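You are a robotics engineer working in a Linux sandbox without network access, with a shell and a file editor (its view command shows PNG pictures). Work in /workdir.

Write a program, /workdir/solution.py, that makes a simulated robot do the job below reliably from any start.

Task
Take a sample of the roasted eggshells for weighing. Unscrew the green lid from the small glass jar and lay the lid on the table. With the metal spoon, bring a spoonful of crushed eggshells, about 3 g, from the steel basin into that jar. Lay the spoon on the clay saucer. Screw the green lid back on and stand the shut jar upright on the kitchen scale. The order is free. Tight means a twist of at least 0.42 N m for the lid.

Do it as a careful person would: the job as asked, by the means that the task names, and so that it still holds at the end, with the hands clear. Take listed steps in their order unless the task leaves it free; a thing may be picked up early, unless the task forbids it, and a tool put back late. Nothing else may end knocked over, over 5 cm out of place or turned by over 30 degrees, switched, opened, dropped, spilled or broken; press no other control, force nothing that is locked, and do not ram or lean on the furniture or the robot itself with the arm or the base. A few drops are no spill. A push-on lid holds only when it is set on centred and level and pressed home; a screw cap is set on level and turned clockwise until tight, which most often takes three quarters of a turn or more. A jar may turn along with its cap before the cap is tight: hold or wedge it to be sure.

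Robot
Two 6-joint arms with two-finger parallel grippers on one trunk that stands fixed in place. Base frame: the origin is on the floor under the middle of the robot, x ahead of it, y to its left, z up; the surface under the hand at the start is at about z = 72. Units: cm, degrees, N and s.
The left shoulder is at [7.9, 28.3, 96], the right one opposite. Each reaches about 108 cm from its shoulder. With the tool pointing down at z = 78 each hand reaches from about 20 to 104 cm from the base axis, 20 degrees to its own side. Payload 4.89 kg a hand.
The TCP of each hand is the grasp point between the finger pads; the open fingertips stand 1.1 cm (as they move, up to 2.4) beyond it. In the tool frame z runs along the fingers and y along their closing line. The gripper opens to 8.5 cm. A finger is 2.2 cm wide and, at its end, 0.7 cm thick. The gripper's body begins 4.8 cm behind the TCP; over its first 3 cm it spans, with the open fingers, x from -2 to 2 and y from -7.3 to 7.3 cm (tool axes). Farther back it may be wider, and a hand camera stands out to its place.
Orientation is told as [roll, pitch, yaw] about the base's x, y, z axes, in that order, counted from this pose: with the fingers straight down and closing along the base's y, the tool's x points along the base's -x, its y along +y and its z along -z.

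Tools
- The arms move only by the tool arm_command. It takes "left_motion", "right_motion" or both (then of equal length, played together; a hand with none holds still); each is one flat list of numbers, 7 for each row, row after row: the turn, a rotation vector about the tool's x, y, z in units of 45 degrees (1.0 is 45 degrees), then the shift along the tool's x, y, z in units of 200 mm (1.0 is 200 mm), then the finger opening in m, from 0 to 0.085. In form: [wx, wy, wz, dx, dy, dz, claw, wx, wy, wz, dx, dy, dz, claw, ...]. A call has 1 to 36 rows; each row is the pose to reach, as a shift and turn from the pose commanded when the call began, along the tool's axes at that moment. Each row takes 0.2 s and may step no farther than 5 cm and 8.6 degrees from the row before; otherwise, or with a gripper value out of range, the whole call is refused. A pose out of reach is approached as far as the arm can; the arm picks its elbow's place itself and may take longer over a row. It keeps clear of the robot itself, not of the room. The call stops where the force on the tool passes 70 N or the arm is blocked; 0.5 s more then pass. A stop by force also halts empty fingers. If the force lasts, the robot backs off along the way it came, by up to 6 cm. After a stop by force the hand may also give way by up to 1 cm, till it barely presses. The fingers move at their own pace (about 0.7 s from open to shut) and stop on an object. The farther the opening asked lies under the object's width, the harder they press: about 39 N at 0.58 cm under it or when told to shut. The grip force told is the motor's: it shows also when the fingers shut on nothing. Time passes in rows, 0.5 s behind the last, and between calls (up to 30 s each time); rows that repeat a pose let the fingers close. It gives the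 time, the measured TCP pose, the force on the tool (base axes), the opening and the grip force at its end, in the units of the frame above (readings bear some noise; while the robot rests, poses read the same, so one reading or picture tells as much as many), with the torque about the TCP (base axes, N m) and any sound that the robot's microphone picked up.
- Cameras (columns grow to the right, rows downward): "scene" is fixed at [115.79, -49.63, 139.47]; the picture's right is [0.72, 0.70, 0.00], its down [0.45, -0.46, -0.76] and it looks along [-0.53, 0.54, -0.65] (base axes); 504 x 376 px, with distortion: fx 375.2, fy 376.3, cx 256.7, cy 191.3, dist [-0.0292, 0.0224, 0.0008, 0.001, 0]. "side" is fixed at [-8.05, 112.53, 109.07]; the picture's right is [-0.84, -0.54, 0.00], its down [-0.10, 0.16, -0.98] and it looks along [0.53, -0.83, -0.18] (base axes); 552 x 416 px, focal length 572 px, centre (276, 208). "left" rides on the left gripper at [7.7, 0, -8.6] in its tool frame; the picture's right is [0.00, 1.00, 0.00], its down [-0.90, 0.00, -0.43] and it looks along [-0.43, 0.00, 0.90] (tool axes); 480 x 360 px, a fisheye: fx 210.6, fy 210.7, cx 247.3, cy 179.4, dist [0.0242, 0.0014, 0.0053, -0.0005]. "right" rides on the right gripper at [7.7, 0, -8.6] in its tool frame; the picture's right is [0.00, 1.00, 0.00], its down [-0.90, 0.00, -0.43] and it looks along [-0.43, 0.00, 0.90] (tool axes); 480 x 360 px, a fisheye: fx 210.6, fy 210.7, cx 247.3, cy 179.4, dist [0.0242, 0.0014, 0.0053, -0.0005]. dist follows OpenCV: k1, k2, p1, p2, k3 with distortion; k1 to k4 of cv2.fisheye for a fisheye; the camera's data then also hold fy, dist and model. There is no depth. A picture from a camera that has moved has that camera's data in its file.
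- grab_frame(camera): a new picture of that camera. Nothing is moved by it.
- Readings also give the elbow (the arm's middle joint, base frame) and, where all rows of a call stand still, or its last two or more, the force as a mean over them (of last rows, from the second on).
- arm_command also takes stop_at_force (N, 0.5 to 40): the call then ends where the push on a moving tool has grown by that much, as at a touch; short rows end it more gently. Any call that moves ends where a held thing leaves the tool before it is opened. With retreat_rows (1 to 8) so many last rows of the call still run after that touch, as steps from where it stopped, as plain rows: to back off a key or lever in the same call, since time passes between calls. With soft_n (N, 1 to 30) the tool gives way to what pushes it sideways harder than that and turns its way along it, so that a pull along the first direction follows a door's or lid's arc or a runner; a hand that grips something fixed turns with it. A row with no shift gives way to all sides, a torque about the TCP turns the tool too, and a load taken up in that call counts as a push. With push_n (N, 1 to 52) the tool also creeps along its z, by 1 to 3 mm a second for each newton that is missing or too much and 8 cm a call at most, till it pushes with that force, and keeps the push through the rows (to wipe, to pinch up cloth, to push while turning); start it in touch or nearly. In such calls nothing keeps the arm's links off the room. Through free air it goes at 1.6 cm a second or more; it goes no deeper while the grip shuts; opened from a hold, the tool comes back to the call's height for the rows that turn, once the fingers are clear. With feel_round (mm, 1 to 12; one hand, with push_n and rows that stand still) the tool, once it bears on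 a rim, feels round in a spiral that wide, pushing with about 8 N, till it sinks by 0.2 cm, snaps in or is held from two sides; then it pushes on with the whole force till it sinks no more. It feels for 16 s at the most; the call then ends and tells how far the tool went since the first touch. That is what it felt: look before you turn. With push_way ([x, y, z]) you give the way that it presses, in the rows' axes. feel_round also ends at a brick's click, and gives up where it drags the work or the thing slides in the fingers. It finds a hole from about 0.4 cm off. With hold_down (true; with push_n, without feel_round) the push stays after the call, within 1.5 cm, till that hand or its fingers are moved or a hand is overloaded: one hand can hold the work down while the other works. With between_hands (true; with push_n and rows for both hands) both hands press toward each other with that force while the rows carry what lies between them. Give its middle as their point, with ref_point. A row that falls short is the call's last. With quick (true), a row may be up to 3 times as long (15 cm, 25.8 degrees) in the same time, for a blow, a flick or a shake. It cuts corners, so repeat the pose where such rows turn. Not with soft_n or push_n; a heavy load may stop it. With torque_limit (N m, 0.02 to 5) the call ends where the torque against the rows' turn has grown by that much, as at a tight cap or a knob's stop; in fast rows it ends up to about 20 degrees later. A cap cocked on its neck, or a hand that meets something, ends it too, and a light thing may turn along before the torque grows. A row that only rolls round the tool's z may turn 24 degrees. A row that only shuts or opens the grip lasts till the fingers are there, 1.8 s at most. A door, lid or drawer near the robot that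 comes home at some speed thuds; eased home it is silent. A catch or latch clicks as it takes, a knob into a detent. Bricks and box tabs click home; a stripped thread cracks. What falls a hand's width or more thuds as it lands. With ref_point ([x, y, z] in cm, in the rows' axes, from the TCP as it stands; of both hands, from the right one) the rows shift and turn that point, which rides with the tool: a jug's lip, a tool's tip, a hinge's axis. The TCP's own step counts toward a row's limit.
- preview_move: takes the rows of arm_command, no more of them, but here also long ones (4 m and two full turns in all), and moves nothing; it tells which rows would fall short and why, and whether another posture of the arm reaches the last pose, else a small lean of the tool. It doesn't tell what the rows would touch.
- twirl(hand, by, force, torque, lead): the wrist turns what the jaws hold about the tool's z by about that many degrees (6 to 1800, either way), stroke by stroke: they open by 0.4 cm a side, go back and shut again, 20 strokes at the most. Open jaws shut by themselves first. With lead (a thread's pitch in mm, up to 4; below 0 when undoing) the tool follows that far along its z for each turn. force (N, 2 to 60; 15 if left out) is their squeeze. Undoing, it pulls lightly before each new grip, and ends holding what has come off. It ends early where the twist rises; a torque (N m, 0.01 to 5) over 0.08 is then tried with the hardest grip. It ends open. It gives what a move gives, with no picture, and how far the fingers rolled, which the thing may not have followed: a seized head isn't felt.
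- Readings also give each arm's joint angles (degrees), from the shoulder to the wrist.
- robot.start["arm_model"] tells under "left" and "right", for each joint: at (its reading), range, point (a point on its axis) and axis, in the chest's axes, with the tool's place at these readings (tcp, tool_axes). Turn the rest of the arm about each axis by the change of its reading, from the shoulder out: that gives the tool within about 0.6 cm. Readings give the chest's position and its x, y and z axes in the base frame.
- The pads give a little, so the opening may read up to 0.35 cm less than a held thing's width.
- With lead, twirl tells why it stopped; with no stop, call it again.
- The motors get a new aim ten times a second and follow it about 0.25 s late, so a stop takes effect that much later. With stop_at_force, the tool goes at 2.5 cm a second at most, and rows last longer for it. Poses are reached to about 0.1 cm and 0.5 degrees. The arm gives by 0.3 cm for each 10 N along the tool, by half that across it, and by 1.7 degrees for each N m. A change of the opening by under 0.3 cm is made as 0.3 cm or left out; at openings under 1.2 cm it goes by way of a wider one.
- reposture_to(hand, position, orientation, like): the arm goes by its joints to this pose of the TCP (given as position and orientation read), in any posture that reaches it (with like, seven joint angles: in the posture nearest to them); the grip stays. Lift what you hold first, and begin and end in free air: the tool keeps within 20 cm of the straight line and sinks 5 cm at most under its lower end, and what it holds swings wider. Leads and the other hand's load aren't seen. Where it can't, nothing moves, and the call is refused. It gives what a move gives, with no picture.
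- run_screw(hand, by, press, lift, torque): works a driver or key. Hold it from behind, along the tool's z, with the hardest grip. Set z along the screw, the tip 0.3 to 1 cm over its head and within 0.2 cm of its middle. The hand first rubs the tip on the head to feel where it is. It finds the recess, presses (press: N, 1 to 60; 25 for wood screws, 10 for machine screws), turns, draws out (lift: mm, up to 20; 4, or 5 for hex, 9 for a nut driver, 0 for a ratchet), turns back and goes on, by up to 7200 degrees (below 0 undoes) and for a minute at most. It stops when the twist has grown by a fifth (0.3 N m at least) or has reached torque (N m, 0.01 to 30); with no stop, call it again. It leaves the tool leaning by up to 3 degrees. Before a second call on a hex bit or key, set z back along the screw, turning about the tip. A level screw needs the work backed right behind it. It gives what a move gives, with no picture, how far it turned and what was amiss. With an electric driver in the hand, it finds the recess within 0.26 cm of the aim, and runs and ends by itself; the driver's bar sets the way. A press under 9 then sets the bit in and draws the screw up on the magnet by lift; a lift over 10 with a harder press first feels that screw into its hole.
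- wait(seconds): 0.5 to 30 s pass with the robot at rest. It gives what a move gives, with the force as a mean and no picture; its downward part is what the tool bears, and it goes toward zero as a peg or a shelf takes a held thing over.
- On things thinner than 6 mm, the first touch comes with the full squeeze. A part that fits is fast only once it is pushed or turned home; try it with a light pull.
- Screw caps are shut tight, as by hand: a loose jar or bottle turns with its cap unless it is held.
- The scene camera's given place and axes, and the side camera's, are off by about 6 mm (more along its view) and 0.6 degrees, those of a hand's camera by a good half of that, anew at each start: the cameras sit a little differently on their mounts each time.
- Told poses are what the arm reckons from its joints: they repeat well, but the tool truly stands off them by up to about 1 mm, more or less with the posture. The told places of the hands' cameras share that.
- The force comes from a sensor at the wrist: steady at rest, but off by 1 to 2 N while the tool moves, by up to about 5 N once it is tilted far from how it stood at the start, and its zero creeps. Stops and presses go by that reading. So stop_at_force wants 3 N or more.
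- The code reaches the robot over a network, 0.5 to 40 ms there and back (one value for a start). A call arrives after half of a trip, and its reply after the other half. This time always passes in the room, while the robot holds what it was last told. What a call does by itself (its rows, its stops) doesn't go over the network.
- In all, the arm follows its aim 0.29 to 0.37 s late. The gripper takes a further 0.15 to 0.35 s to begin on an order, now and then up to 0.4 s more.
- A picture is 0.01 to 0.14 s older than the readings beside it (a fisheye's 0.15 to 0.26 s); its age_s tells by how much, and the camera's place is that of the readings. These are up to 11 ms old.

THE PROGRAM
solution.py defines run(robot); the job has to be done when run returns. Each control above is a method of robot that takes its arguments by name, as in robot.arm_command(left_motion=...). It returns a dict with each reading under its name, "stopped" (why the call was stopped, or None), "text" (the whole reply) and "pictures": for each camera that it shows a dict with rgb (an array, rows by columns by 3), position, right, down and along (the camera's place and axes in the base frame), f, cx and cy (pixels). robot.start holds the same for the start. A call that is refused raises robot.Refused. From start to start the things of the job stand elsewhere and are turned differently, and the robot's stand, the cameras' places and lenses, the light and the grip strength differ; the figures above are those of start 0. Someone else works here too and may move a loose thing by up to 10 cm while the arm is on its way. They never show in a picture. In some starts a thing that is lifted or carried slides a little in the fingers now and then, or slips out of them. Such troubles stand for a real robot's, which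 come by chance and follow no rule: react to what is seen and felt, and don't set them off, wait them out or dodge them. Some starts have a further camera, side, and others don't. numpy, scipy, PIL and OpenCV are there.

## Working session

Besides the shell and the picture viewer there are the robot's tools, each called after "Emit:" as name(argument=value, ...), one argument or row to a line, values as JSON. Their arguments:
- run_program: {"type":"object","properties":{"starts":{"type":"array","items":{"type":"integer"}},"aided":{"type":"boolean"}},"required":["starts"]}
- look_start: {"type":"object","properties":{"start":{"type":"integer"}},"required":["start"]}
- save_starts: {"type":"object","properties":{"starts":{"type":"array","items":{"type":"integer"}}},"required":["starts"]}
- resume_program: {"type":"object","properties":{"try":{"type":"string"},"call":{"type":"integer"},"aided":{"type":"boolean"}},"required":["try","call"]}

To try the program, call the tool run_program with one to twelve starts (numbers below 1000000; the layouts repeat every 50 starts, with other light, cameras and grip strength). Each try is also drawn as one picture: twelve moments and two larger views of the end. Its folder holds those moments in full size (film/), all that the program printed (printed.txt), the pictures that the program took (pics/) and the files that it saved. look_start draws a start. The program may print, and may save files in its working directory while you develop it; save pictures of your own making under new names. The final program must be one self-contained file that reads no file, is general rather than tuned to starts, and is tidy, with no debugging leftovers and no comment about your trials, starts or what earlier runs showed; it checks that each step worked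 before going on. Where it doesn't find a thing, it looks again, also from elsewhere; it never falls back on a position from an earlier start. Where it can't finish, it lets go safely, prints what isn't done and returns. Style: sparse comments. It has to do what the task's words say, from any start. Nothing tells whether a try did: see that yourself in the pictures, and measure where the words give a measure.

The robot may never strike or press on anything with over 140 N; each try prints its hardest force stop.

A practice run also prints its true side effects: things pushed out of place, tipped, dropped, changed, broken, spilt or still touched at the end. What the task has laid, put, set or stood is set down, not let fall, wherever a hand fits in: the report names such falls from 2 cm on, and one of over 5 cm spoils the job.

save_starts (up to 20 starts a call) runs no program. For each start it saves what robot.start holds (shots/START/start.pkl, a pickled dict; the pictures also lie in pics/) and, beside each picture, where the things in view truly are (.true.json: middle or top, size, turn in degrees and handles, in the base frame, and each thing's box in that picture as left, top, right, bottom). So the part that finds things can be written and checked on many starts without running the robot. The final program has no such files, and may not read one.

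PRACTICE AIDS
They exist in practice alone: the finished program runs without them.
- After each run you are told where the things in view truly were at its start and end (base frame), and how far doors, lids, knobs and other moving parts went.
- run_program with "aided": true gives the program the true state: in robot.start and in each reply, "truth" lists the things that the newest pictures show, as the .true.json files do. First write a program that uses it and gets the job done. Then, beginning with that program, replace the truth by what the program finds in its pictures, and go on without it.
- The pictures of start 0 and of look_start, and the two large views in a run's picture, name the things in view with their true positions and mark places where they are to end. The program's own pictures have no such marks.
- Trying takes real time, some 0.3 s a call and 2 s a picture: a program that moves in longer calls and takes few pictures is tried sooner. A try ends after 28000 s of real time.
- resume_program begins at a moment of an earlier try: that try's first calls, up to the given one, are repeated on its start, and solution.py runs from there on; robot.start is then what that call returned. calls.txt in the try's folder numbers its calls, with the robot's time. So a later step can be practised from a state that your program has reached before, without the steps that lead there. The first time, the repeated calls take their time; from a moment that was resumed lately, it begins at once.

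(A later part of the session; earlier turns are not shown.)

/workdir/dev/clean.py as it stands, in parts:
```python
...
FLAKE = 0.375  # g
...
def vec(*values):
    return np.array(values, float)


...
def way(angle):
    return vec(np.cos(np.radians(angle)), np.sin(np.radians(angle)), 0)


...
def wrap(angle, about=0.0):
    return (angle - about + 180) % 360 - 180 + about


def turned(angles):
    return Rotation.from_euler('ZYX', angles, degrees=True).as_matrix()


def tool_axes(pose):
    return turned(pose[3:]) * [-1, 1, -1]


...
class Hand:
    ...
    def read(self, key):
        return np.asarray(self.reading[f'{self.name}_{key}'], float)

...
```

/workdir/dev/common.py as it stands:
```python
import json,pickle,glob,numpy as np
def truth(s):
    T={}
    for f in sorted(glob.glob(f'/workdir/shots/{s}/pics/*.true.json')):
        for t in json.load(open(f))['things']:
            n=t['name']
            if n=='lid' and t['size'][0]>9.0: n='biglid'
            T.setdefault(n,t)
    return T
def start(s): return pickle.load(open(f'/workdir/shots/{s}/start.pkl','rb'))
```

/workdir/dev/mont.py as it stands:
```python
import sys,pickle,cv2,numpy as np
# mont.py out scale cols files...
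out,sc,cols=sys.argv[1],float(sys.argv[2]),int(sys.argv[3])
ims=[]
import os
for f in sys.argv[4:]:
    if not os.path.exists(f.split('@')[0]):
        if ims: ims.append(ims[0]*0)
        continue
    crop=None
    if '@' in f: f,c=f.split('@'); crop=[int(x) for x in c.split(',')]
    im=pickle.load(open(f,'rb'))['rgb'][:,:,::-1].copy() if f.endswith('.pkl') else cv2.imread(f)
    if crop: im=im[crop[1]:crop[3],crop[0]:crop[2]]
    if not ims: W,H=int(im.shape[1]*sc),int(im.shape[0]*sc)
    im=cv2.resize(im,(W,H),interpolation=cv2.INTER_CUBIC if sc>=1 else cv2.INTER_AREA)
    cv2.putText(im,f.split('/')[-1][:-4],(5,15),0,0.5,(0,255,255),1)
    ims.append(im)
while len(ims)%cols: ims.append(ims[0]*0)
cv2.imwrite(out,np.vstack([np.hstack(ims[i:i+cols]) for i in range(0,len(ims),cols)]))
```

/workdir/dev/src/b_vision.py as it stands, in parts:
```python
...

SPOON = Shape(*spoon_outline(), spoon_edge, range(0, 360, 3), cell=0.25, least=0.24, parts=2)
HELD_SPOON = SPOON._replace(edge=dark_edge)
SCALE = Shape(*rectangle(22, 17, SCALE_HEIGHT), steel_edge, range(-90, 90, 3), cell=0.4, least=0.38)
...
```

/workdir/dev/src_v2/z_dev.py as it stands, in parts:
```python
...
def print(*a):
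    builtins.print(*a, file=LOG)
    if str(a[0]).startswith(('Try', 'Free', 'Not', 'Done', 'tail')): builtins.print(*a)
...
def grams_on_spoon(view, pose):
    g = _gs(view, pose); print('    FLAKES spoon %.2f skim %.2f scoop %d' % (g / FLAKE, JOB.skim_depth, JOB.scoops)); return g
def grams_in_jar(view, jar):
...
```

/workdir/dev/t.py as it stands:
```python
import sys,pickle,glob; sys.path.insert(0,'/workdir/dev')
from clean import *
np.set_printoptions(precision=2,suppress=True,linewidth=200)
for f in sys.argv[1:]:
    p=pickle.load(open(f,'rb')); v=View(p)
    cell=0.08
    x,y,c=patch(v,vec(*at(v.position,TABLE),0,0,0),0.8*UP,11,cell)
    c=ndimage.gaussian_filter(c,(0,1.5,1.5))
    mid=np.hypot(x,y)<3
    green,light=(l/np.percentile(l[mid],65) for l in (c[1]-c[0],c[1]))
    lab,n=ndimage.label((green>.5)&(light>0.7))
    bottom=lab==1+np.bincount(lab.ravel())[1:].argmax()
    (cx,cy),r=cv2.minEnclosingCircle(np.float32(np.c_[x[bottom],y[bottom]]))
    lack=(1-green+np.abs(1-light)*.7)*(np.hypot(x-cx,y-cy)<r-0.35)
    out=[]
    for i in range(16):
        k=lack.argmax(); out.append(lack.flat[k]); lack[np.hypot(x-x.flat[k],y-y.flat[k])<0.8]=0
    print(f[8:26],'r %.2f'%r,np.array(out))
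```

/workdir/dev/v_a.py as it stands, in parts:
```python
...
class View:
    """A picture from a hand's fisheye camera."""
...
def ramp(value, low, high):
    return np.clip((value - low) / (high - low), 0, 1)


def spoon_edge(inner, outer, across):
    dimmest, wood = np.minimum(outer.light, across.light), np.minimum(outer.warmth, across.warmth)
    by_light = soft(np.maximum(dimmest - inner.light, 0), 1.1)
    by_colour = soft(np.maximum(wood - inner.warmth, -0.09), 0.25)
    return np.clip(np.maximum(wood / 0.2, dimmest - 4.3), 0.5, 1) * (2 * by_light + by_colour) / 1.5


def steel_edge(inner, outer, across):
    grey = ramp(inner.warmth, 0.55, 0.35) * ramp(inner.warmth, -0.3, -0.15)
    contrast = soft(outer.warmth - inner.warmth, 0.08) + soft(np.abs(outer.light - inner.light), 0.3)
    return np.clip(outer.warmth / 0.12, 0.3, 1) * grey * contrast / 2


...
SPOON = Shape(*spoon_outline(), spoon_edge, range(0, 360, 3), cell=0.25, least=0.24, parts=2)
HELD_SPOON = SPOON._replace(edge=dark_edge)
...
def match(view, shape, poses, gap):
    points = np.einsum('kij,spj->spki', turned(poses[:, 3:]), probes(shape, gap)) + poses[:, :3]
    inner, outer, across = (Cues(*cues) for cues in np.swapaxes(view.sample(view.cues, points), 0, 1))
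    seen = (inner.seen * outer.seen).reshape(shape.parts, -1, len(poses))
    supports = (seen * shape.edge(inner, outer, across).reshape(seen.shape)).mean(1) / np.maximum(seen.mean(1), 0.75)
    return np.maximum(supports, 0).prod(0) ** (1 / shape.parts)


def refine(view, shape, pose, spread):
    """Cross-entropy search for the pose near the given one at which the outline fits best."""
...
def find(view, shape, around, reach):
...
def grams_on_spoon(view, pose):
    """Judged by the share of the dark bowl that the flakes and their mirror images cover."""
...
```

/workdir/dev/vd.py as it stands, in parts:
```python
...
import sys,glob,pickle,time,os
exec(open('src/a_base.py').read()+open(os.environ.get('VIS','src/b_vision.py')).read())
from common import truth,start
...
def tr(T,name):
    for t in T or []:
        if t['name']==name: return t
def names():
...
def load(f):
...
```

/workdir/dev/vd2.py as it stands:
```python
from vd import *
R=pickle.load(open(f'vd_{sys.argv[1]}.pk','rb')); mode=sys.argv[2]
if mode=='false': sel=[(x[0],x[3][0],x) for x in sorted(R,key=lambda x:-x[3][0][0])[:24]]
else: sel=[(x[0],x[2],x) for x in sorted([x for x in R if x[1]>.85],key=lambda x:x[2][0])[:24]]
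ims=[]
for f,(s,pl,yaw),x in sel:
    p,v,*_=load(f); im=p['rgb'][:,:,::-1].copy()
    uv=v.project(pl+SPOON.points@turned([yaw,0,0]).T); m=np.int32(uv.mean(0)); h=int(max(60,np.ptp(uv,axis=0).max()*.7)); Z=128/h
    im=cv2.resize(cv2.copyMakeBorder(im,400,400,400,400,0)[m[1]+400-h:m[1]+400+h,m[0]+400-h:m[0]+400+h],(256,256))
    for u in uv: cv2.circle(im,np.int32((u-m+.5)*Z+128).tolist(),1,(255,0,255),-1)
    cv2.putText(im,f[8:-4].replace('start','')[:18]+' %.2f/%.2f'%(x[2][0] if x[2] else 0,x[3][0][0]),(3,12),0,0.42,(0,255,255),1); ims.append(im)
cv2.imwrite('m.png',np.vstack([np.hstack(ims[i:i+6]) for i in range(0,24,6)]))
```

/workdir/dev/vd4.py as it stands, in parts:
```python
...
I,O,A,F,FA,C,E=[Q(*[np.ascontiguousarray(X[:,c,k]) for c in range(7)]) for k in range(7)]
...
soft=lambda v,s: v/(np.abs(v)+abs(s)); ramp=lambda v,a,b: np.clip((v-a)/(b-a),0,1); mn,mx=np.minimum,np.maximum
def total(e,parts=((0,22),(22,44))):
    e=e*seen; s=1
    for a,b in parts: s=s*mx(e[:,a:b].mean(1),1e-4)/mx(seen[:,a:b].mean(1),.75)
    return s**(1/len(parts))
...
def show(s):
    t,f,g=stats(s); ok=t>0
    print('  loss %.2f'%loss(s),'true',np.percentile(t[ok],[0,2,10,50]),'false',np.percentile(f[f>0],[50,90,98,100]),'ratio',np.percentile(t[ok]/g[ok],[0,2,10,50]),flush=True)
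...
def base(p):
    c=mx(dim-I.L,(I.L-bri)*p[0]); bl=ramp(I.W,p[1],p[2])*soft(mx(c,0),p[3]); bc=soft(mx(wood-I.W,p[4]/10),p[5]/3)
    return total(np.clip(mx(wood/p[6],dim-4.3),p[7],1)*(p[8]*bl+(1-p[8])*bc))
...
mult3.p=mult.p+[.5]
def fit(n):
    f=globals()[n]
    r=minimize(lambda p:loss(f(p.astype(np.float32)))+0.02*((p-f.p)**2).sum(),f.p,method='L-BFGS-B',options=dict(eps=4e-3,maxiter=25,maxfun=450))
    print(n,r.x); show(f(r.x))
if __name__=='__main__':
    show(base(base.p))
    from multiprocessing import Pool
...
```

View /workdir/dev/m2.png

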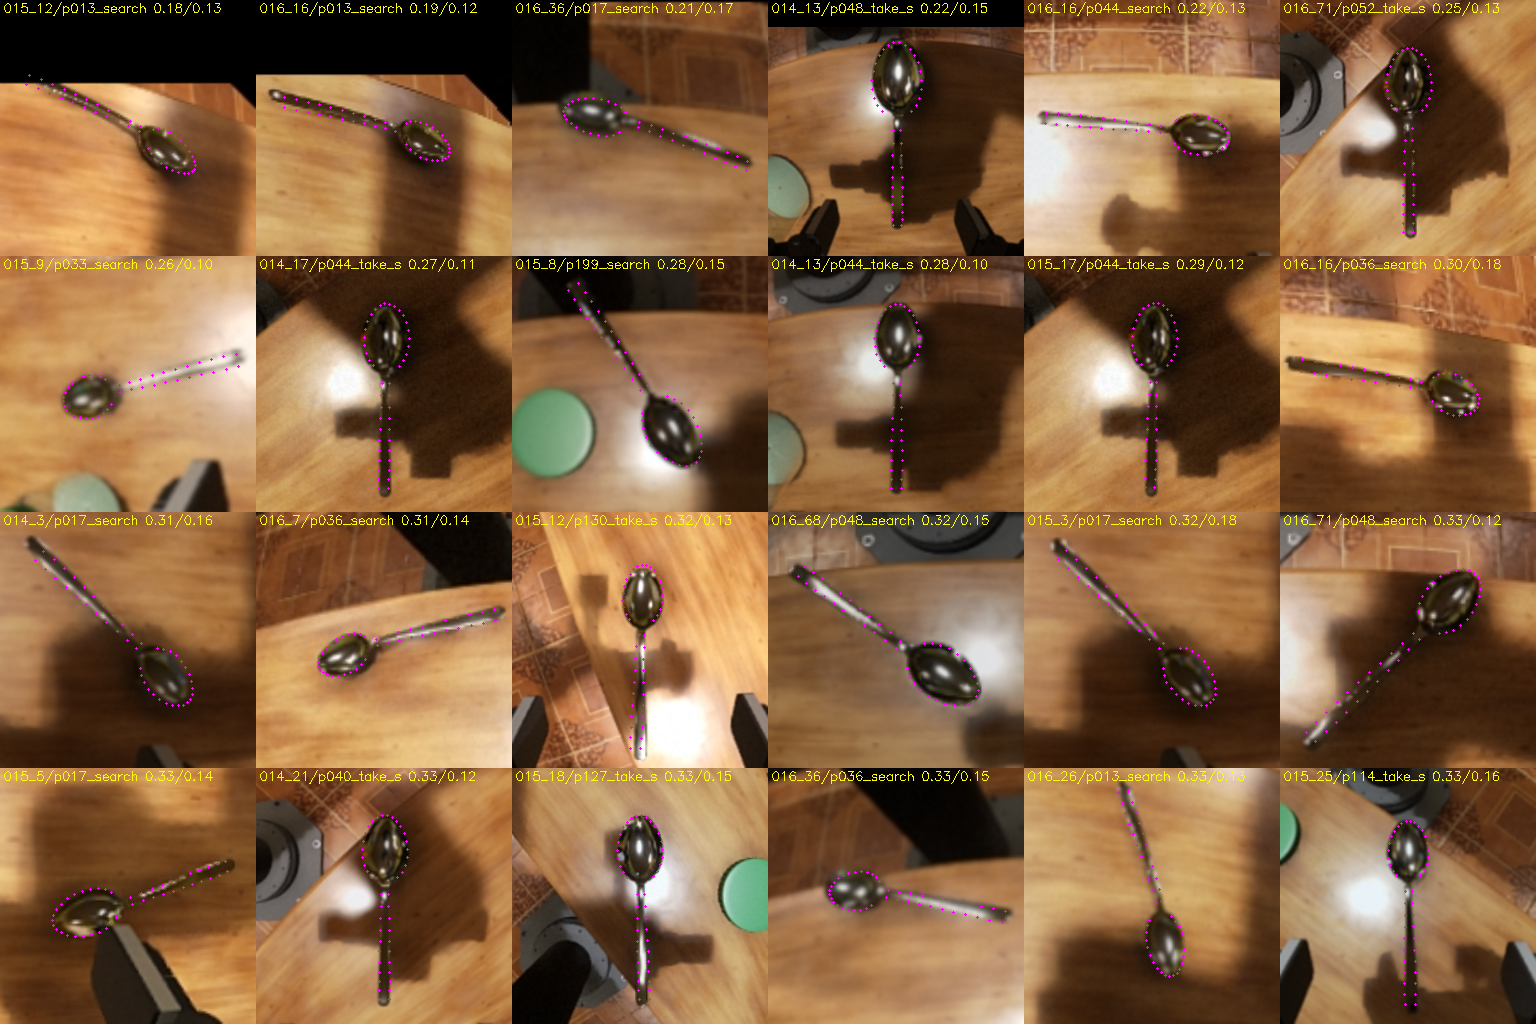

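```bash
cd /workdir/dev; python - <<'EOF'
s=open('vd4.py').read()
s=s.replace("def fit(n):",'''def simple(p):
    bl=soft(mx(dim-I.L,p[0]),p[1]); bc=soft(mx(wood-I.W,p[2]/10),p[3]/3)
    return total(np.clip(mx(wood/p[4],dim-4.3),p[5],1)*(p[6]*bl+(1-p[6])*bc)*2)
simple.p=[0,1.1,-.9,.75,.2,.5,.667]
def stex(p):
    bl=soft(mx(dim-I.L,p[0]),p[1]); bc=soft(mx(wood-I.W,p[2]/10),p[3]/3); bt=soft(I.T-mx(O.T,A.T),p[8]/3)
    return total(np.clip(mx(wood/p[4],dim-4.3),p[5],1)*(p[6]*bl+(1-p[6])*bc+p[7]*bt)*2)
stex.p=simple.p+[.1,.3]
def stex2(p):
    bl=soft(mx(dim-I.L,p[0]),p[1]); bc=soft(mx(wood-I.W,p[2]/10),p[3]/3)
    return total(np.clip(mx(wood/p[4],dim-4.3),p[5],1)*(p[6]*bl+(1-p[6])*bc)*2*I.T/(I.T+abs(p[7])/10+abs(p[8])*O.T))
stex2.p=simple.p+[.1,.3]
def sgate(p):
    bl=soft(mx(dim-I.L,p[0]),p[1])*ramp(I.W,p[7],p[7]-.15); bc=soft(mx(wood-I.W,p[2]/10),p[3]/3)
    return total(np.clip(mx(wood/p[4],dim-4.3),p[5],1)*(p[6]*bl+(1-p[6])*bc)*2)
sgate.p=simple.p+[.5]
def sside(p):
    bl=soft(mx(dim+p[7]*(O.L-dim)-I.L,p[0]),p[1]); bc=soft(mx(wood+p[8]*(O.W-wood)-I.W,p[2]/10),p[3]/3)
    return total(np.clip(mx(wood/p[4],dim-4.3),p[5],1)*(p[6]*bl+(1-p[6])*bc)*2)
sside.p=simple.p+[.1,.1]
def sone(p):
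    c=(dim-I.L)*np.where(dim>I.L,1,p[0])+p[1]*4*(wood-I.W)
    return total(np.clip(mx(wood/p[4],dim-4.3),p[5],1)*soft(mx(c,p[2]),p[3]))
sone.p=[0,.5,0,.8,.2,.5]
def sone2(p):
    f=lambda O:(O.L-I.L)*np.where(O.L>I.L,1,p[0])+p[1]*4*(O.W-I.W)
    c=mn(f(O),f(A))
    return total(np.clip(mx(wood/p[4],dim-4.3),p[5],1)*soft(mx(c,p[2]),p[3]))
sone2.p=[0,.5,0,.8,.2,.5]
def fit(n):''').replace("show(base(base.p))","show(base(base.p)); show(simple(simple.p))").replace("maxfun=450","maxfun=300")
open('vd4.py','w').write(s)
EOF
OMP_NUM_THREADS=1 timeout 570 python vd4.py simple stex stex2 sgate sside sone sone2 mult2
```

```text
  loss -0.80 true [0.16 0.24 0.29 0.45] false [0.16 0.21 0.25 0.28] ratio [0.85 1.09 1.33 1.86]
  loss -2.27 true [0.18 0.25 0.34 0.47] false [0.1  0.15 0.18 0.2 ] ratio [1.22 1.63 1.91 2.25]
simple [-0.08  0.83 -0.46  0.33  0.2   0.3   0.65]
  loss -2.50 true [0.2  0.29 0.41 0.57] false [0.09 0.15 0.2  0.26] ratio [1.19 1.71 2.03 2.54]
stex [-0.08  0.53 -0.52  0.37  0.29  0.46  0.57  0.26  0.47]
  loss -2.70 true [0.23 0.38 0.51 0.72] false [0.07 0.16 0.23 0.29] ratio [1.07 1.73 2.17 2.67]
stex2 [-0.05  1.1  -0.87  0.75  0.19  0.47  0.62 -0.    0.3 ]
  loss -2.48 true [0.13 0.19 0.28 0.41] false [0.06 0.1  0.13 0.16] ratio [1.24 1.76 2.08 2.54]
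sgate [-0.06  1.01 -0.46  0.63  0.2   0.37  0.61  0.53]
  loss -2.45 true [0.17 0.25 0.33 0.48] false [0.08 0.13 0.17 0.21] ratio [1.25 1.59 2.   2.5 ]
sone [ 0.09  0.55 -0.58  0.7   0.2   0.17]
  loss -2.41 true [0.18 0.23 0.34 0.45] false [0.09 0.13 0.17 0.2 ] ratio [1.12 1.7  1.9  2.37]
sside [-0.11  1.02 -0.61  0.7   0.21  0.07  0.58 -0.13  0.47]
  loss -2.46 true [0.17 0.24 0.34 0.47] false [0.08 0.13 0.16 0.2 ] ratio [1.25 1.64 2.02 2.5 ]
mult2 [-0.01  0.24  1.41  0.45  0.55  0.28  0.25  0.22  1.1 ]
  loss -2.33 true [0.08 0.12 0.14 0.17] false [0.04 0.06 0.07 0.08] ratio [1.21 1.49 1.67 2.11]
sone2 [ 0.47  0.73 -0.74  1.27  0.09  0.04]
  loss -2.51 true [0.15 0.24 0.3  0.37] false [0.07 0.12 0.14 0.16] ratio [1.35 1.68 1.87 2.28]
```

```bash
cd /workdir/dev; python - <<'EOF'
s=open('src/b_vision.py').read()
a=s.index('def spoon_edge'); b=s.index('def steel_edge')
new='''def spoon_edge(inner, outer, across):
    dimmest, wood = np.minimum(outer.light, across.light), np.minimum(outer.warmth, across.warmth)
    by_light = soft(np.maximum(dimmest - inner.light, -0.05), 0.95)
    by_colour = soft(np.maximum(wood - inner.warmth, -0.06), 0.15)
    return np.clip(np.maximum(wood / 0.2, dimmest - 4.3), 0.35, 1) * (by_light + by_colour / 2)


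'''
open('v_b.py','w').write(s[:a]+new+s[b:])
new='''def spoon_edge(inner, outer, across):
    def contrast(side):
        darker = side.light - inner.light
        return np.maximum(darker, darker / 2) + 3 * (side.warmth - inner.warmth)

    dimmest, wood = np.minimum(outer.light, across.light), np.minimum(outer.warmth, across.warmth)
    return np.clip(np.maximum(wood / 0.1, dimmest - 4.3), 0.1, 1) * 1.2*soft(np.maximum(np.minimum(contrast(outer), contrast(across)), -0.7), 1.3)


'''
open('v_c.py','w').write(s[:a]+new+s[b:])
EOF
cat > vd5.py <<'EOF'
from vd import *
def acc(f):
    p,v,c,yaw,vis,around,reach=load(f)
    if vis<.85 or p['shift'] is None: return None
    v=View(p,tool_axes(p['pose']['left'])@p['shift'])
    s=find(v,SPOON._replace(least=.01,turns=range(int(yaw)//3*3-9,int(yaw)+10,3)),around,2); e=(s.place-c)@turned([yaw,0,0])
    return [v.position[2],e[0],e[1],wrap(s.yaw-yaw)]
if __name__=='__main__':
    with Pool(2) as P: R=np.array([r for r in P.map(acc,[f for f in names() if 'take_spoon' in f and '011_' not in f]) if r])
    np.set_printoptions(precision=2,suppress=True)
    for m in (R[:,0]<95,R[:,0]>=95): print(m.sum(),'mean',R[m].mean(0),'sd',R[m].std(0),'max',np.abs(R[m]-R[m].mean(0)).max(0))
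EOF
export OMP_NUM_THREADS=1; for v in b c; do VIS=v_$v.py python vd.py $v; done;  for v in src/b_vision.py v_a.py v_b.py v_c.py; do echo $v; VIS=$v python vd5.py; done
```

```text
search 152 72 true [0.14 0.17 0.25 0.29 0.36] false [0.11 0.14 0.15 0.17 0.24] margin [0.03 0.06 0.14 0.18 0.22] wrong 0
take_spoon 167 164 true [0.18 0.26 0.31 0.37 0.41] false [0.17 0.2  0.22 0.25 0.3 ] margin [0.06 0.14 0.18 0.21 0.24] wrong 0
put_spoon 23 23 true [0.29 0.3  0.31 0.34 0.39] false [0.17 0.18 0.19 0.21 0.24] margin [0.16 0.16 0.17 0.18 0.21] wrong 0
104.47697377204895
search 152 72 true [0.17 0.25 0.31 0.36 0.39] false [0.15 0.17 0.19 0.21 0.25] margin [0.03 0.12 0.14 0.19 0.23] wrong 0
take_spoon 167 164 true [0.28 0.34 0.36 0.41 0.45] false [0.2  0.23 0.24 0.27 0.32] margin [0.12 0.15 0.19 0.21 0.24] wrong 0
put_spoon 23 23 true [0.38 0.38 0.39 0.41 0.46] false [0.22 0.24 0.26 0.27 0.28] margin [0.14 0.16 0.19 0.2  0.25] wrong 0
138.53966569900513
src/b_vision.py
81 mean [89.42  0.17  0.01  0.04] sd [1.14 0.26 0.14 0.66] max [2.73 1.3  0.33 2.62]
83 mean [99.01  0.08  0.03 -0.2 ] sd [1.17 0.3  0.15 0.77] max [2.76 1.37 0.38 2.06]
v_a.py
81 mean [89.42  0.21  0.02  0.03] sd [1.14 0.2  0.13 0.51] max [2.73 0.72 0.34 1.21]
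83 mean [99.01  0.15  0.04 -0.08] sd [1.17 0.2  0.14 0.58] max [2.76 0.54 0.3  1.59]
v_b.py
81 mean [89.42  0.21  0.02  0.03] sd [1.14 0.2  0.14 0.53] max [2.73 0.72 0.33 1.52]
83 mean [99.01  0.15  0.04 -0.11] sd [1.17 0.2  0.14 0.64] max [2.76 0.54 0.3  1.91]
v_c.py
81 mean [89.42  0.18 -0.    0.08] sd [1.14 0.19 0.15 0.55] max [2.73 0.63 0.41 1.38]
83 mean [99.01  0.15  0.02 -0.02] sd [1.17 0.19 0.14 0.56] max [2.76 0.57 0.34 1.25]
```

```bash
cd /workdir/dev; python - <<'EOF'
import pickle
R=pickle.load(open('vd_c.pk','rb')); pickle.dump([x for x in R if x[1]<.85 or x[2][0]<0.3],open('vd_c2.pk','wb'))
EOF
VIS=v_c.py python vd2.py c2 false
```

```text
(no output)
```

View /workdir/dev/m.png

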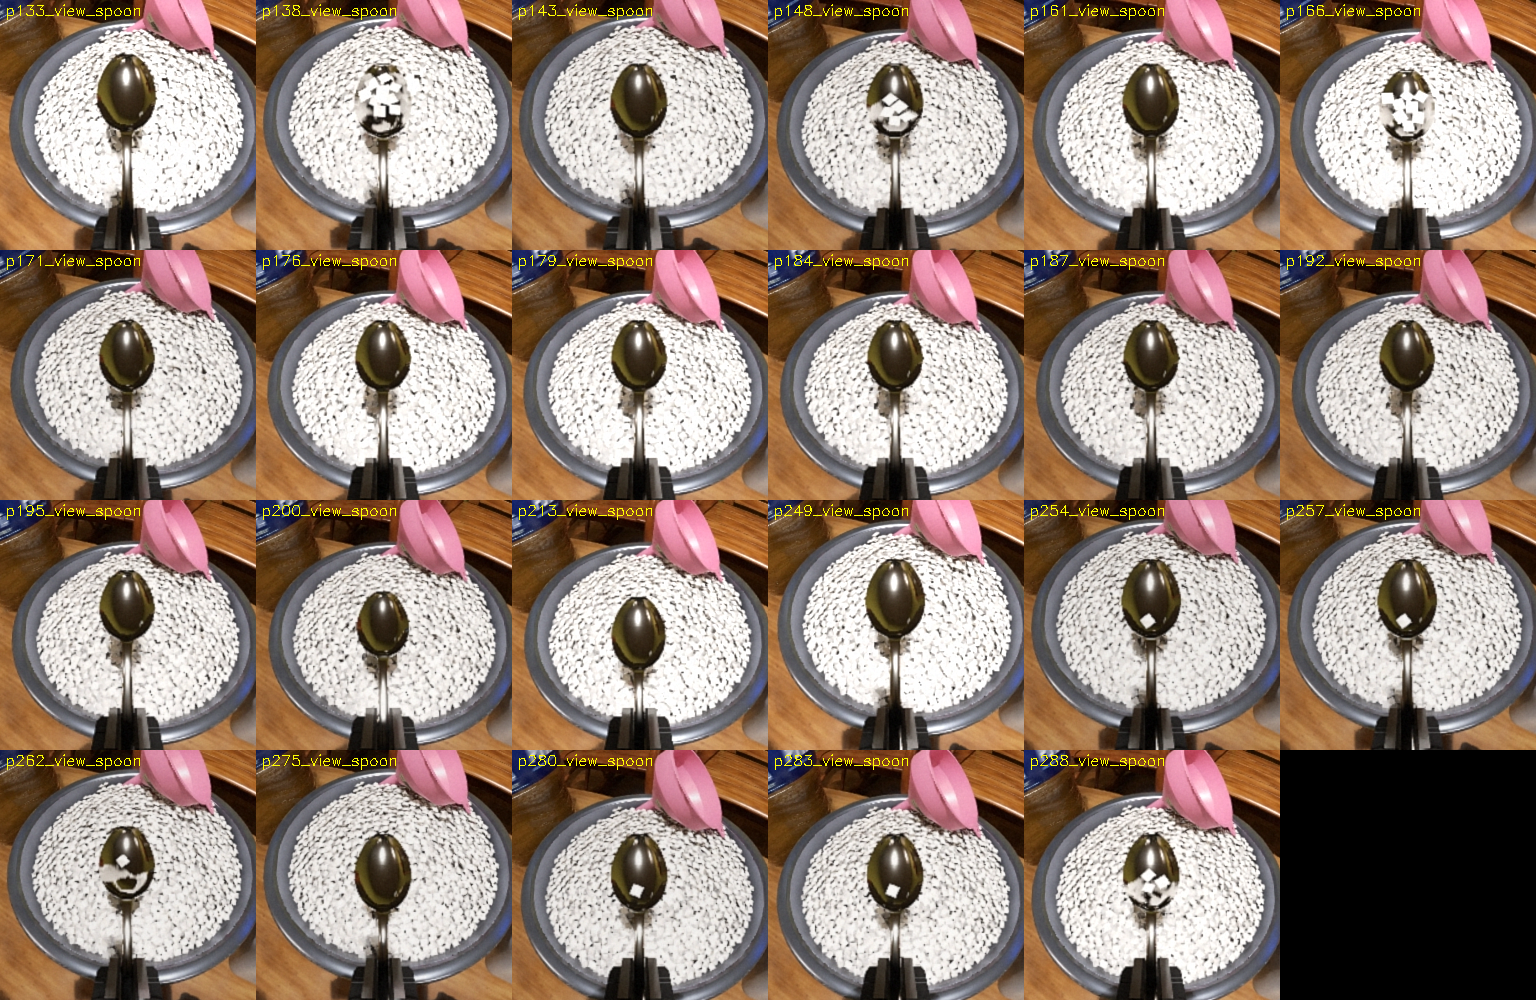

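```bash
cd /workdir/dev; rm -rf src_v3; cp -r src src_v3; python - <<'EOF'
s=open('src/b_vision.py').read()
a=s.index('def spoon_edge'); b=s.index('def steel_edge')
new='''def spoon_edge(inner, outer, across):
    def contrast(side):
        darker = side.light - inner.light
        return np.maximum(np.maximum(darker, darker / 2) + 3 * (side.warmth - inner.warmth), -0.7)

    wood, glare = np.minimum(outer.warmth, across.warmth) / 0.1, np.minimum(outer.light, across.light) - 4.3
    return 1.2 * np.clip(np.maximum(wood, glare), 0.1, 1) * soft(np.minimum(contrast(outer), contrast(across)), 1.3)


'''
s=s[:a]+new+s[b:]
assert s.count('least=0.24, parts=2')==1
s=s.replace('least=0.24, parts=2','least=0.21, parts=2').replace('SPOON._replace(edge=dark_edge)','SPOON._replace(edge=dark_edge, least=0.24)')
open('src/b_vision.py','w').write(s)
EOF
diff src_v3/b_vision.py src/b_vision.py; python mont.py m.png 1.0 6 $(for f in ../runs/016_start7/*view_spoon.pkl; do echo $f@120,0,376,250; done)
```

```text
49,53c49,54
<     dimmest, wood = np.minimum(outer.light, across.light), np.minimum(outer.warmth, across.warmth)
<     contrast = np.maximum(dimmest - inner.light, (inner.light - np.maximum(outer.light, across.light)) / 2)
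<     by_light = ramp(inner.warmth, 0.45, 0.25) * soft(np.maximum(contrast, 0), 0.25)
<     by_colour = soft(np.maximum(wood - inner.warmth, -0.015), 0.07)
<     return np.clip(np.maximum(wood / 0.15, dimmest - 4.3), 0.3, 1) * (by_light + by_colour) / 2
---
>     def contrast(side):
>         darker = side.light - inner.light
>         return np.maximum(np.maximum(darker, darker / 2) + 3 * (side.warmth - inner.warmth), -0.7)
> 
>     wood, glare = np.minimum(outer.warmth, across.warmth) / 0.1, np.minimum(outer.light, across.light) - 4.3
>     return 1.2 * np.clip(np.maximum(wood, glare), 0.1, 1) * soft(np.minimum(contrast(outer), contrast(across)), 1.3)
103,104c104,105
< SPOON = Shape(*spoon_outline(), spoon_edge, range(0, 360, 3), cell=0.25, least=0.24, parts=2)
< HELD_SPOON = SPOON._replace(edge=dark_edge)
---
> SPOON = Shape(*spoon_outline(), spoon_edge, range(0, 360, 3), cell=0.25, least=0.21, parts=2)
> HELD_SPOON = SPOON._replace(edge=dark_edge, least=0.24)
```

View /workdir/dev/m.png

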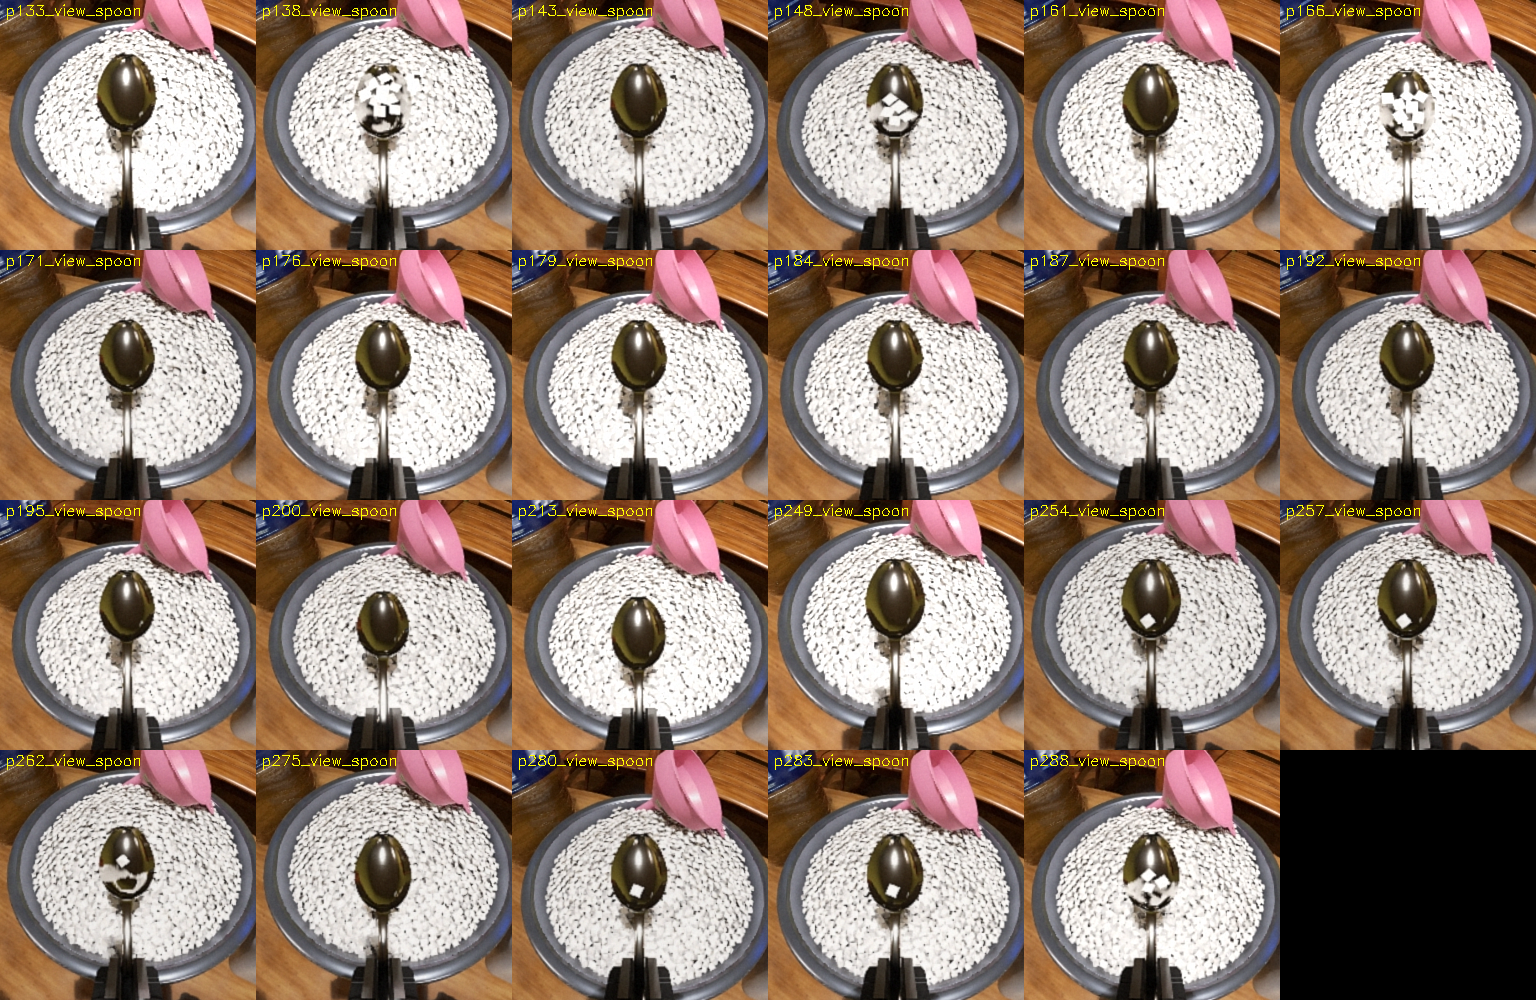

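```bash
cd /workdir/dev; cat > vh2.py <<'EOF'
from vd import *
def one(f):
    p=pickle.load(open(f,'rb')); t=tr(p['truth'],'spoon'); hand=p['pose']['left']; off,lean=p['held']
    if not t or t['centre'][2]<85: return None
    v=View(p,tool_axes(hand)@p['shift']); e=vec(*hand[:3]+tool_axes(hand)@off,hand[3]+180,lean-hand[4],0)
    fits=[refine(v,HELD_SPOON,e+vec(0,0,0,0,pv,0),vec(0.4,0.4,0.05,1.5,4,0)) for pv in (0,-15,15)]
    r,s=max(fits,key=lambda fit:fit[1]-abs(fit[0][4]-e[4])/200)
    mid=lambda r:r[:3]+turned(r[3:])@vec(3,0,.9)
    return f,s,match(v,HELD_SPOON,e[None],.1)[0],r-e,-t['tilt']-e[4],(mid(r)-t['centre'])@turned([30,0,0]),grams_on_spoon(v,e)/FLAKE,grams_on_spoon(v,r)/FLAKE,r,e
if __name__=='__main__':
    F=[]
    for d in sorted(glob.glob('../runs/01[56]_*')):
        last=None
        for l in open(d+'/log.txt'):
            if l.rstrip().endswith('view_spoon PIC'): last=int(l.split()[0])
            if 'FLAKES spoon' in l: F.append(f'{d}/p{last:03d}_view_spoon.pkl')
    with Pool(2) as P: R=[r for r in P.map(one,F) if r]
    pickle.dump(R,open('vh2.pk','wb'))
    np.set_printoptions(precision=1,suppress=True,linewidth=200)
    for f,s,s0,d,dt,err,g0,g1,r,e in sorted(R,key=lambda x:x[1]): print(f[8:-15].replace('start',''),'s %.2f s0 %.2f'%(s,s0),'along %.1f yaw %.1f piv %.1f true %.1f'%(d[:3]@way(30),d[3],d[4],dt),'g %.1f %.1f'%(g0,g1))
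EOF
OMP_NUM_THREADS=1 python vh2.py
```

```text
016_1/p172 s 0.30 s0 0.22 along 0.2 yaw -1.5 piv 0.3 true 3.1 g 9.0 9.5
016_16/p243 s 0.31 s0 0.26 along 0.0 yaw -0.8 piv 0.4 true 1.0 g 6.6 6.6
016_22/p137 s 0.32 s0 0.27 along -0.3 yaw -0.3 piv -0.1 true 3.0 g 9.1 8.9
016_16/p297 s 0.32 s0 0.24 along -0.0 yaw -1.4 piv -0.0 true 2.1 g 4.6 4.3
016_7/p138 s 0.32 s0 0.24 along -0.6 yaw -1.2 piv 3.3 true 4.1 g 9.8 8.6
016_27/p158 s 0.34 s0 0.29 along -0.0 yaw -0.9 piv -0.1 true 2.2 g 7.3 7.3
016_36/p166 s 0.34 s0 0.20 along -0.6 yaw -1.4 piv 1.8 true 2.9 g 8.2 8.2
016_16/p315 s 0.35 s0 0.29 along 0.2 yaw -0.8 piv 0.6 true 2.0 g 4.9 4.9
015_17/p216 s 0.35 s0 0.20 along -0.0 yaw -0.2 piv -0.3 true 1.2 g 8.7 8.4
016_16/p289 s 0.35 s0 0.27 along 0.0 yaw -1.3 piv -0.4 true 1.3 g 0.0 0.0
016_16/p307 s 0.35 s0 0.25 along -0.2 yaw -1.0 piv -0.7 true 2.2 g 0.4 0.2
016_26/p173 s 0.36 s0 0.25 along 0.1 yaw -1.1 piv 0.9 true 1.1 g 7.6 7.9
015_28/p189 s 0.36 s0 0.28 along -0.2 yaw -0.8 piv -1.4 true 2.0 g 7.5 7.1
015_12/p151 s 0.36 s0 0.20 along -0.2 yaw -1.0 piv 5.0 true 6.7 g 8.7 8.1
016_37/p137 s 0.36 s0 0.26 along -0.3 yaw -0.9 piv -1.3 true 2.1 g 7.6 7.4
016_16/p261 s 0.36 s0 0.21 along -0.0 yaw -1.0 piv 0.1 true 1.0 g 5.0 5.0
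015_9/p173 s 0.36 s0 0.29 along -0.1 yaw 0.9 piv -0.6 true -0.3 g 5.3 5.1
015_12/p161 s 0.36 s0 0.26 along 0.1 yaw 0.9 piv 0.9 true 0.9 g 7.0 6.9
016_7/p166 s 0.37 s0 0.21 along -0.1 yaw 0.9 piv 3.1 true 3.1 g 7.7 7.5
015_3/p139 s 0.37 s0 0.19 along 0.1 yaw -0.7 piv 0.6 true 1.8 g 8.2 7.9
015_34/p166 s 0.37 s0 0.25 along -0.2 yaw -1.4 piv 3.2 true 5.2 g 9.1 8.4
015_25/p225 s 0.37 s0 0.23 along -0.1 yaw 0.3 piv 4.5 true -0.9 g 3.1 2.4
016_58/p195 s 0.37 s0 0.25 along -0.3 yaw -1.5 piv -1.0 true 1.1 g 5.5 5.7
015_25/p163 s 0.37 s0 0.22 along -0.3 yaw 0.0 piv 2.2 true 1.1 g 5.6 5.7
015_14/p153 s 0.38 s0 0.21 along -0.7 yaw -0.5 piv 2.8 true 3.1 g 8.5 7.8
015_20/p187 s 0.38 s0 0.27 along -0.2 yaw -1.4 piv -0.8 true 1.3 g 7.9 7.6
016_16/p271 s 0.38 s0 0.25 along -0.0 yaw -0.9 piv -0.4 true 1.0 g 4.0 4.1
016_7/p200 s 0.38 s0 0.19 along -1.1 yaw -0.4 piv 8.0 true 6.0 g 3.8 0.0
016_16/p281 s 0.38 s0 0.23 along -0.2 yaw -1.0 piv -0.3 true 1.1 g 0.0 0.0
016_7/p262 s 0.39 s0 0.18 along -0.6 yaw -0.9 piv 7.1 true 6.2 g 3.6 1.8
016_16/p325 s 0.39 s0 0.40 along 0.1 yaw 0.3 piv 0.9 true 1.1 g 0.2 0.2
015_17/p226 s 0.39 s0 0.35 along -0.1 yaw -0.1 piv -1.7 true -1.1 g 5.3 4.9
016_19/p137 s 0.40 s0 0.30 along 0.1 yaw -1.1 piv 0.2 true 2.9 g 8.4 8.7
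015_34/p176 s 0.40 s0 0.28 along 0.1 yaw -1.3 piv 0.6 true 2.0 g 3.9 3.9
015_25/p199 s 0.40 s0 0.22 along -0.7 yaw 0.1 piv 3.3 true -0.0 g 1.7 0.0
016_16/p333 s 0.40 s0 0.34 along 0.0 yaw 0.1 piv 0.8 true 1.1 g 1.4 1.5
015_18/p179 s 0.41 s0 0.33 along 0.1 yaw -0.7 piv 0.8 true 0.0 g 5.5 5.7
015_34/p204 s 0.41 s0 0.22 along -0.7 yaw -1.3 piv 5.1 true 5.4 g 4.6 3.5
016_71/p170 s 0.41 s0 0.30 along -0.1 yaw -1.4 piv -0.7 true 0.9 g 7.0 6.8
015_25/p217 s 0.42 s0 0.38 along -0.1 yaw -0.5 piv -0.2 true -3.7 g 0.0 0.0
016_7/p148 s 0.42 s0 0.22 along -0.1 yaw -1.0 piv -0.6 true 0.1 g 3.3 2.9
015_25/p135 s 0.42 s0 0.35 along -0.2 yaw -0.3 piv -0.4 true 0.2 g 4.8 5.0
015_25/p181 s 0.42 s0 0.35 along 0.0 yaw -0.4 piv -0.1 true -1.2 g 1.3 1.3
015_5/p172 s 0.42 s0 0.41 along -0.0 yaw -0.2 piv -0.4 true 1.0 g 5.3 5.2
015_34/p194 s 0.43 s0 0.28 along -0.3 yaw -1.7 piv -1.2 true 1.1 g 3.6 3.3
015_25/p173 s 0.43 s0 0.41 along 0.2 yaw -0.4 piv 0.8 true -0.9 g 0.0 0.0
015_25/p269 s 0.43 s0 0.42 along 0.0 yaw 0.0 piv 0.6 true 2.1 g 2.3 2.3
016_7/p288 s 0.43 s0 0.31 along 0.0 yaw -1.3 piv 0.1 true -1.1 g 3.0 2.8
016_68/p149 s 0.44 s0 0.32 along 0.0 yaw -1.4 piv 0.3 true 1.0 g 6.4 6.3
015_25/p153 s 0.45 s0 0.26 along -0.5 yaw 0.1 piv 4.1 true 3.2 g 1.4 0.0
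016_36/p184 s 0.46 s0 0.42 along -0.2 yaw 0.6 piv -0.8 true -0.9 g 1.8 1.8
015_5/p198 s 0.46 s0 0.46 along 0.1 yaw -0.3 piv -0.1 true 0.0 g 1.6 1.6
016_7/p176 s 0.46 s0 0.46 along 0.0 yaw 0.1 piv 0.1 true -0.8 g 0.0 0.0
016_7/p280 s 0.46 s0 0.31 along 0.1 yaw 0.3 piv 0.0 true -2.0 g 0.3 0.2
016_7/p192 s 0.47 s0 0.44 along -0.0 yaw 0.4 piv 0.1 true -1.1 g 0.0 0.0
015_34/p214 s 0.47 s0 0.26 along -0.1 yaw 0.0 piv -0.2 true -0.0 g 1.5 1.4
015_18/p169 s 0.47 s0 0.41 along -0.1 yaw -0.8 piv -0.6 true -1.0 g 2.5 2.4
016_7/p254 s 0.47 s0 0.31 along -0.1 yaw -1.1 piv -0.3 true -0.0 g 0.1 0.1
016_7/p184 s 0.47 s0 0.44 along 0.1 yaw 0.3 piv 0.2 true -0.8 g 0.0 0.0
015_5/p190 s 0.47 s0 0.47 along -0.1 yaw -0.0 piv -0.1 true 0.2 g 0.0 0.0
```

```bash
cd /workdir/dev; cat vj.py; for d in ../runs/01[56]_*; do echo $d $(ls $d/*look_into_jar.pkl 2>/dev/null | wc -l); done | awk '$2>2'
```

```text
import sys,pickle,glob; sys.path.insert(0,'/workdir/dev')
from clean import *
ims=[]
for d in sorted(glob.glob(f'../runs/{sys.argv[1]}_start*')):
    fs=sorted(glob.glob(d+'/p*look_into_jar.pkl'))
    pairs=list(zip(fs[::2],fs[1::2]))
    for pair in pairs[-1:] if len(sys.argv)<3 else pairs:
        ps=[pickle.load(open(f,'rb')) for f in pair]
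        vs=[View(p,0 if p['shift'] is None else tool_axes(p['pose']['left'])@p['shift']) for p in ps]
        g=grams_in_jar(vs,ps[0]['jar'])
        for v in vs:
            x,y,c=patch(v,vec(*at(ps[0]['jar'],TABLE),0,0,0),1.0*UP,10,0.04)
            im=np.uint8(np.moveaxis(c,0,-1))[:,:,::-1].copy()
            cv2.putText(im,d[17:]+' '+pair[0].split('/')[-1][:4]+' n=%s'%(g and g/FLAKE),(5,15),0,0.5,(0,255,255),1); ims.append(im)
while len(ims)%6: ims.append(ims[0]*0)
cv2.imwrite('m.png',np.vstack([np.hstack(ims[i:i+6]) for i in range(0,len(ims),6)]))
../runs/015_start25 10
../runs/015_start34 4
../runs/015_start5 4
../runs/016_start16 4
../runs/016_start36 4
../runs/016_start7 10
```

```bash
cd /workdir/dev; sed "s/glob.glob(f'..\/runs\/{sys.argv\[1\]}_start\*')/['..\/runs\/016_start36','..\/runs\/016_start16','..\/runs\/015_start34']/" vj.py > t.py; python t.py x all; cp m.png m2.png; python mont.py m.png 2.5 6 $(for f in 016_start36/p166 016_start36/p184 016_start58/p195 016_start22/p137 016_start1/p172 016_start37/p137 016_start19/p137 016_start26/p173 016_start27/p158 016_start68/p149 016_start71/p170 016_start16/p243; do echo ../runs/${f}_view_spoon.pkl@197,48,297,150; done)
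```

```text
(no output)
```

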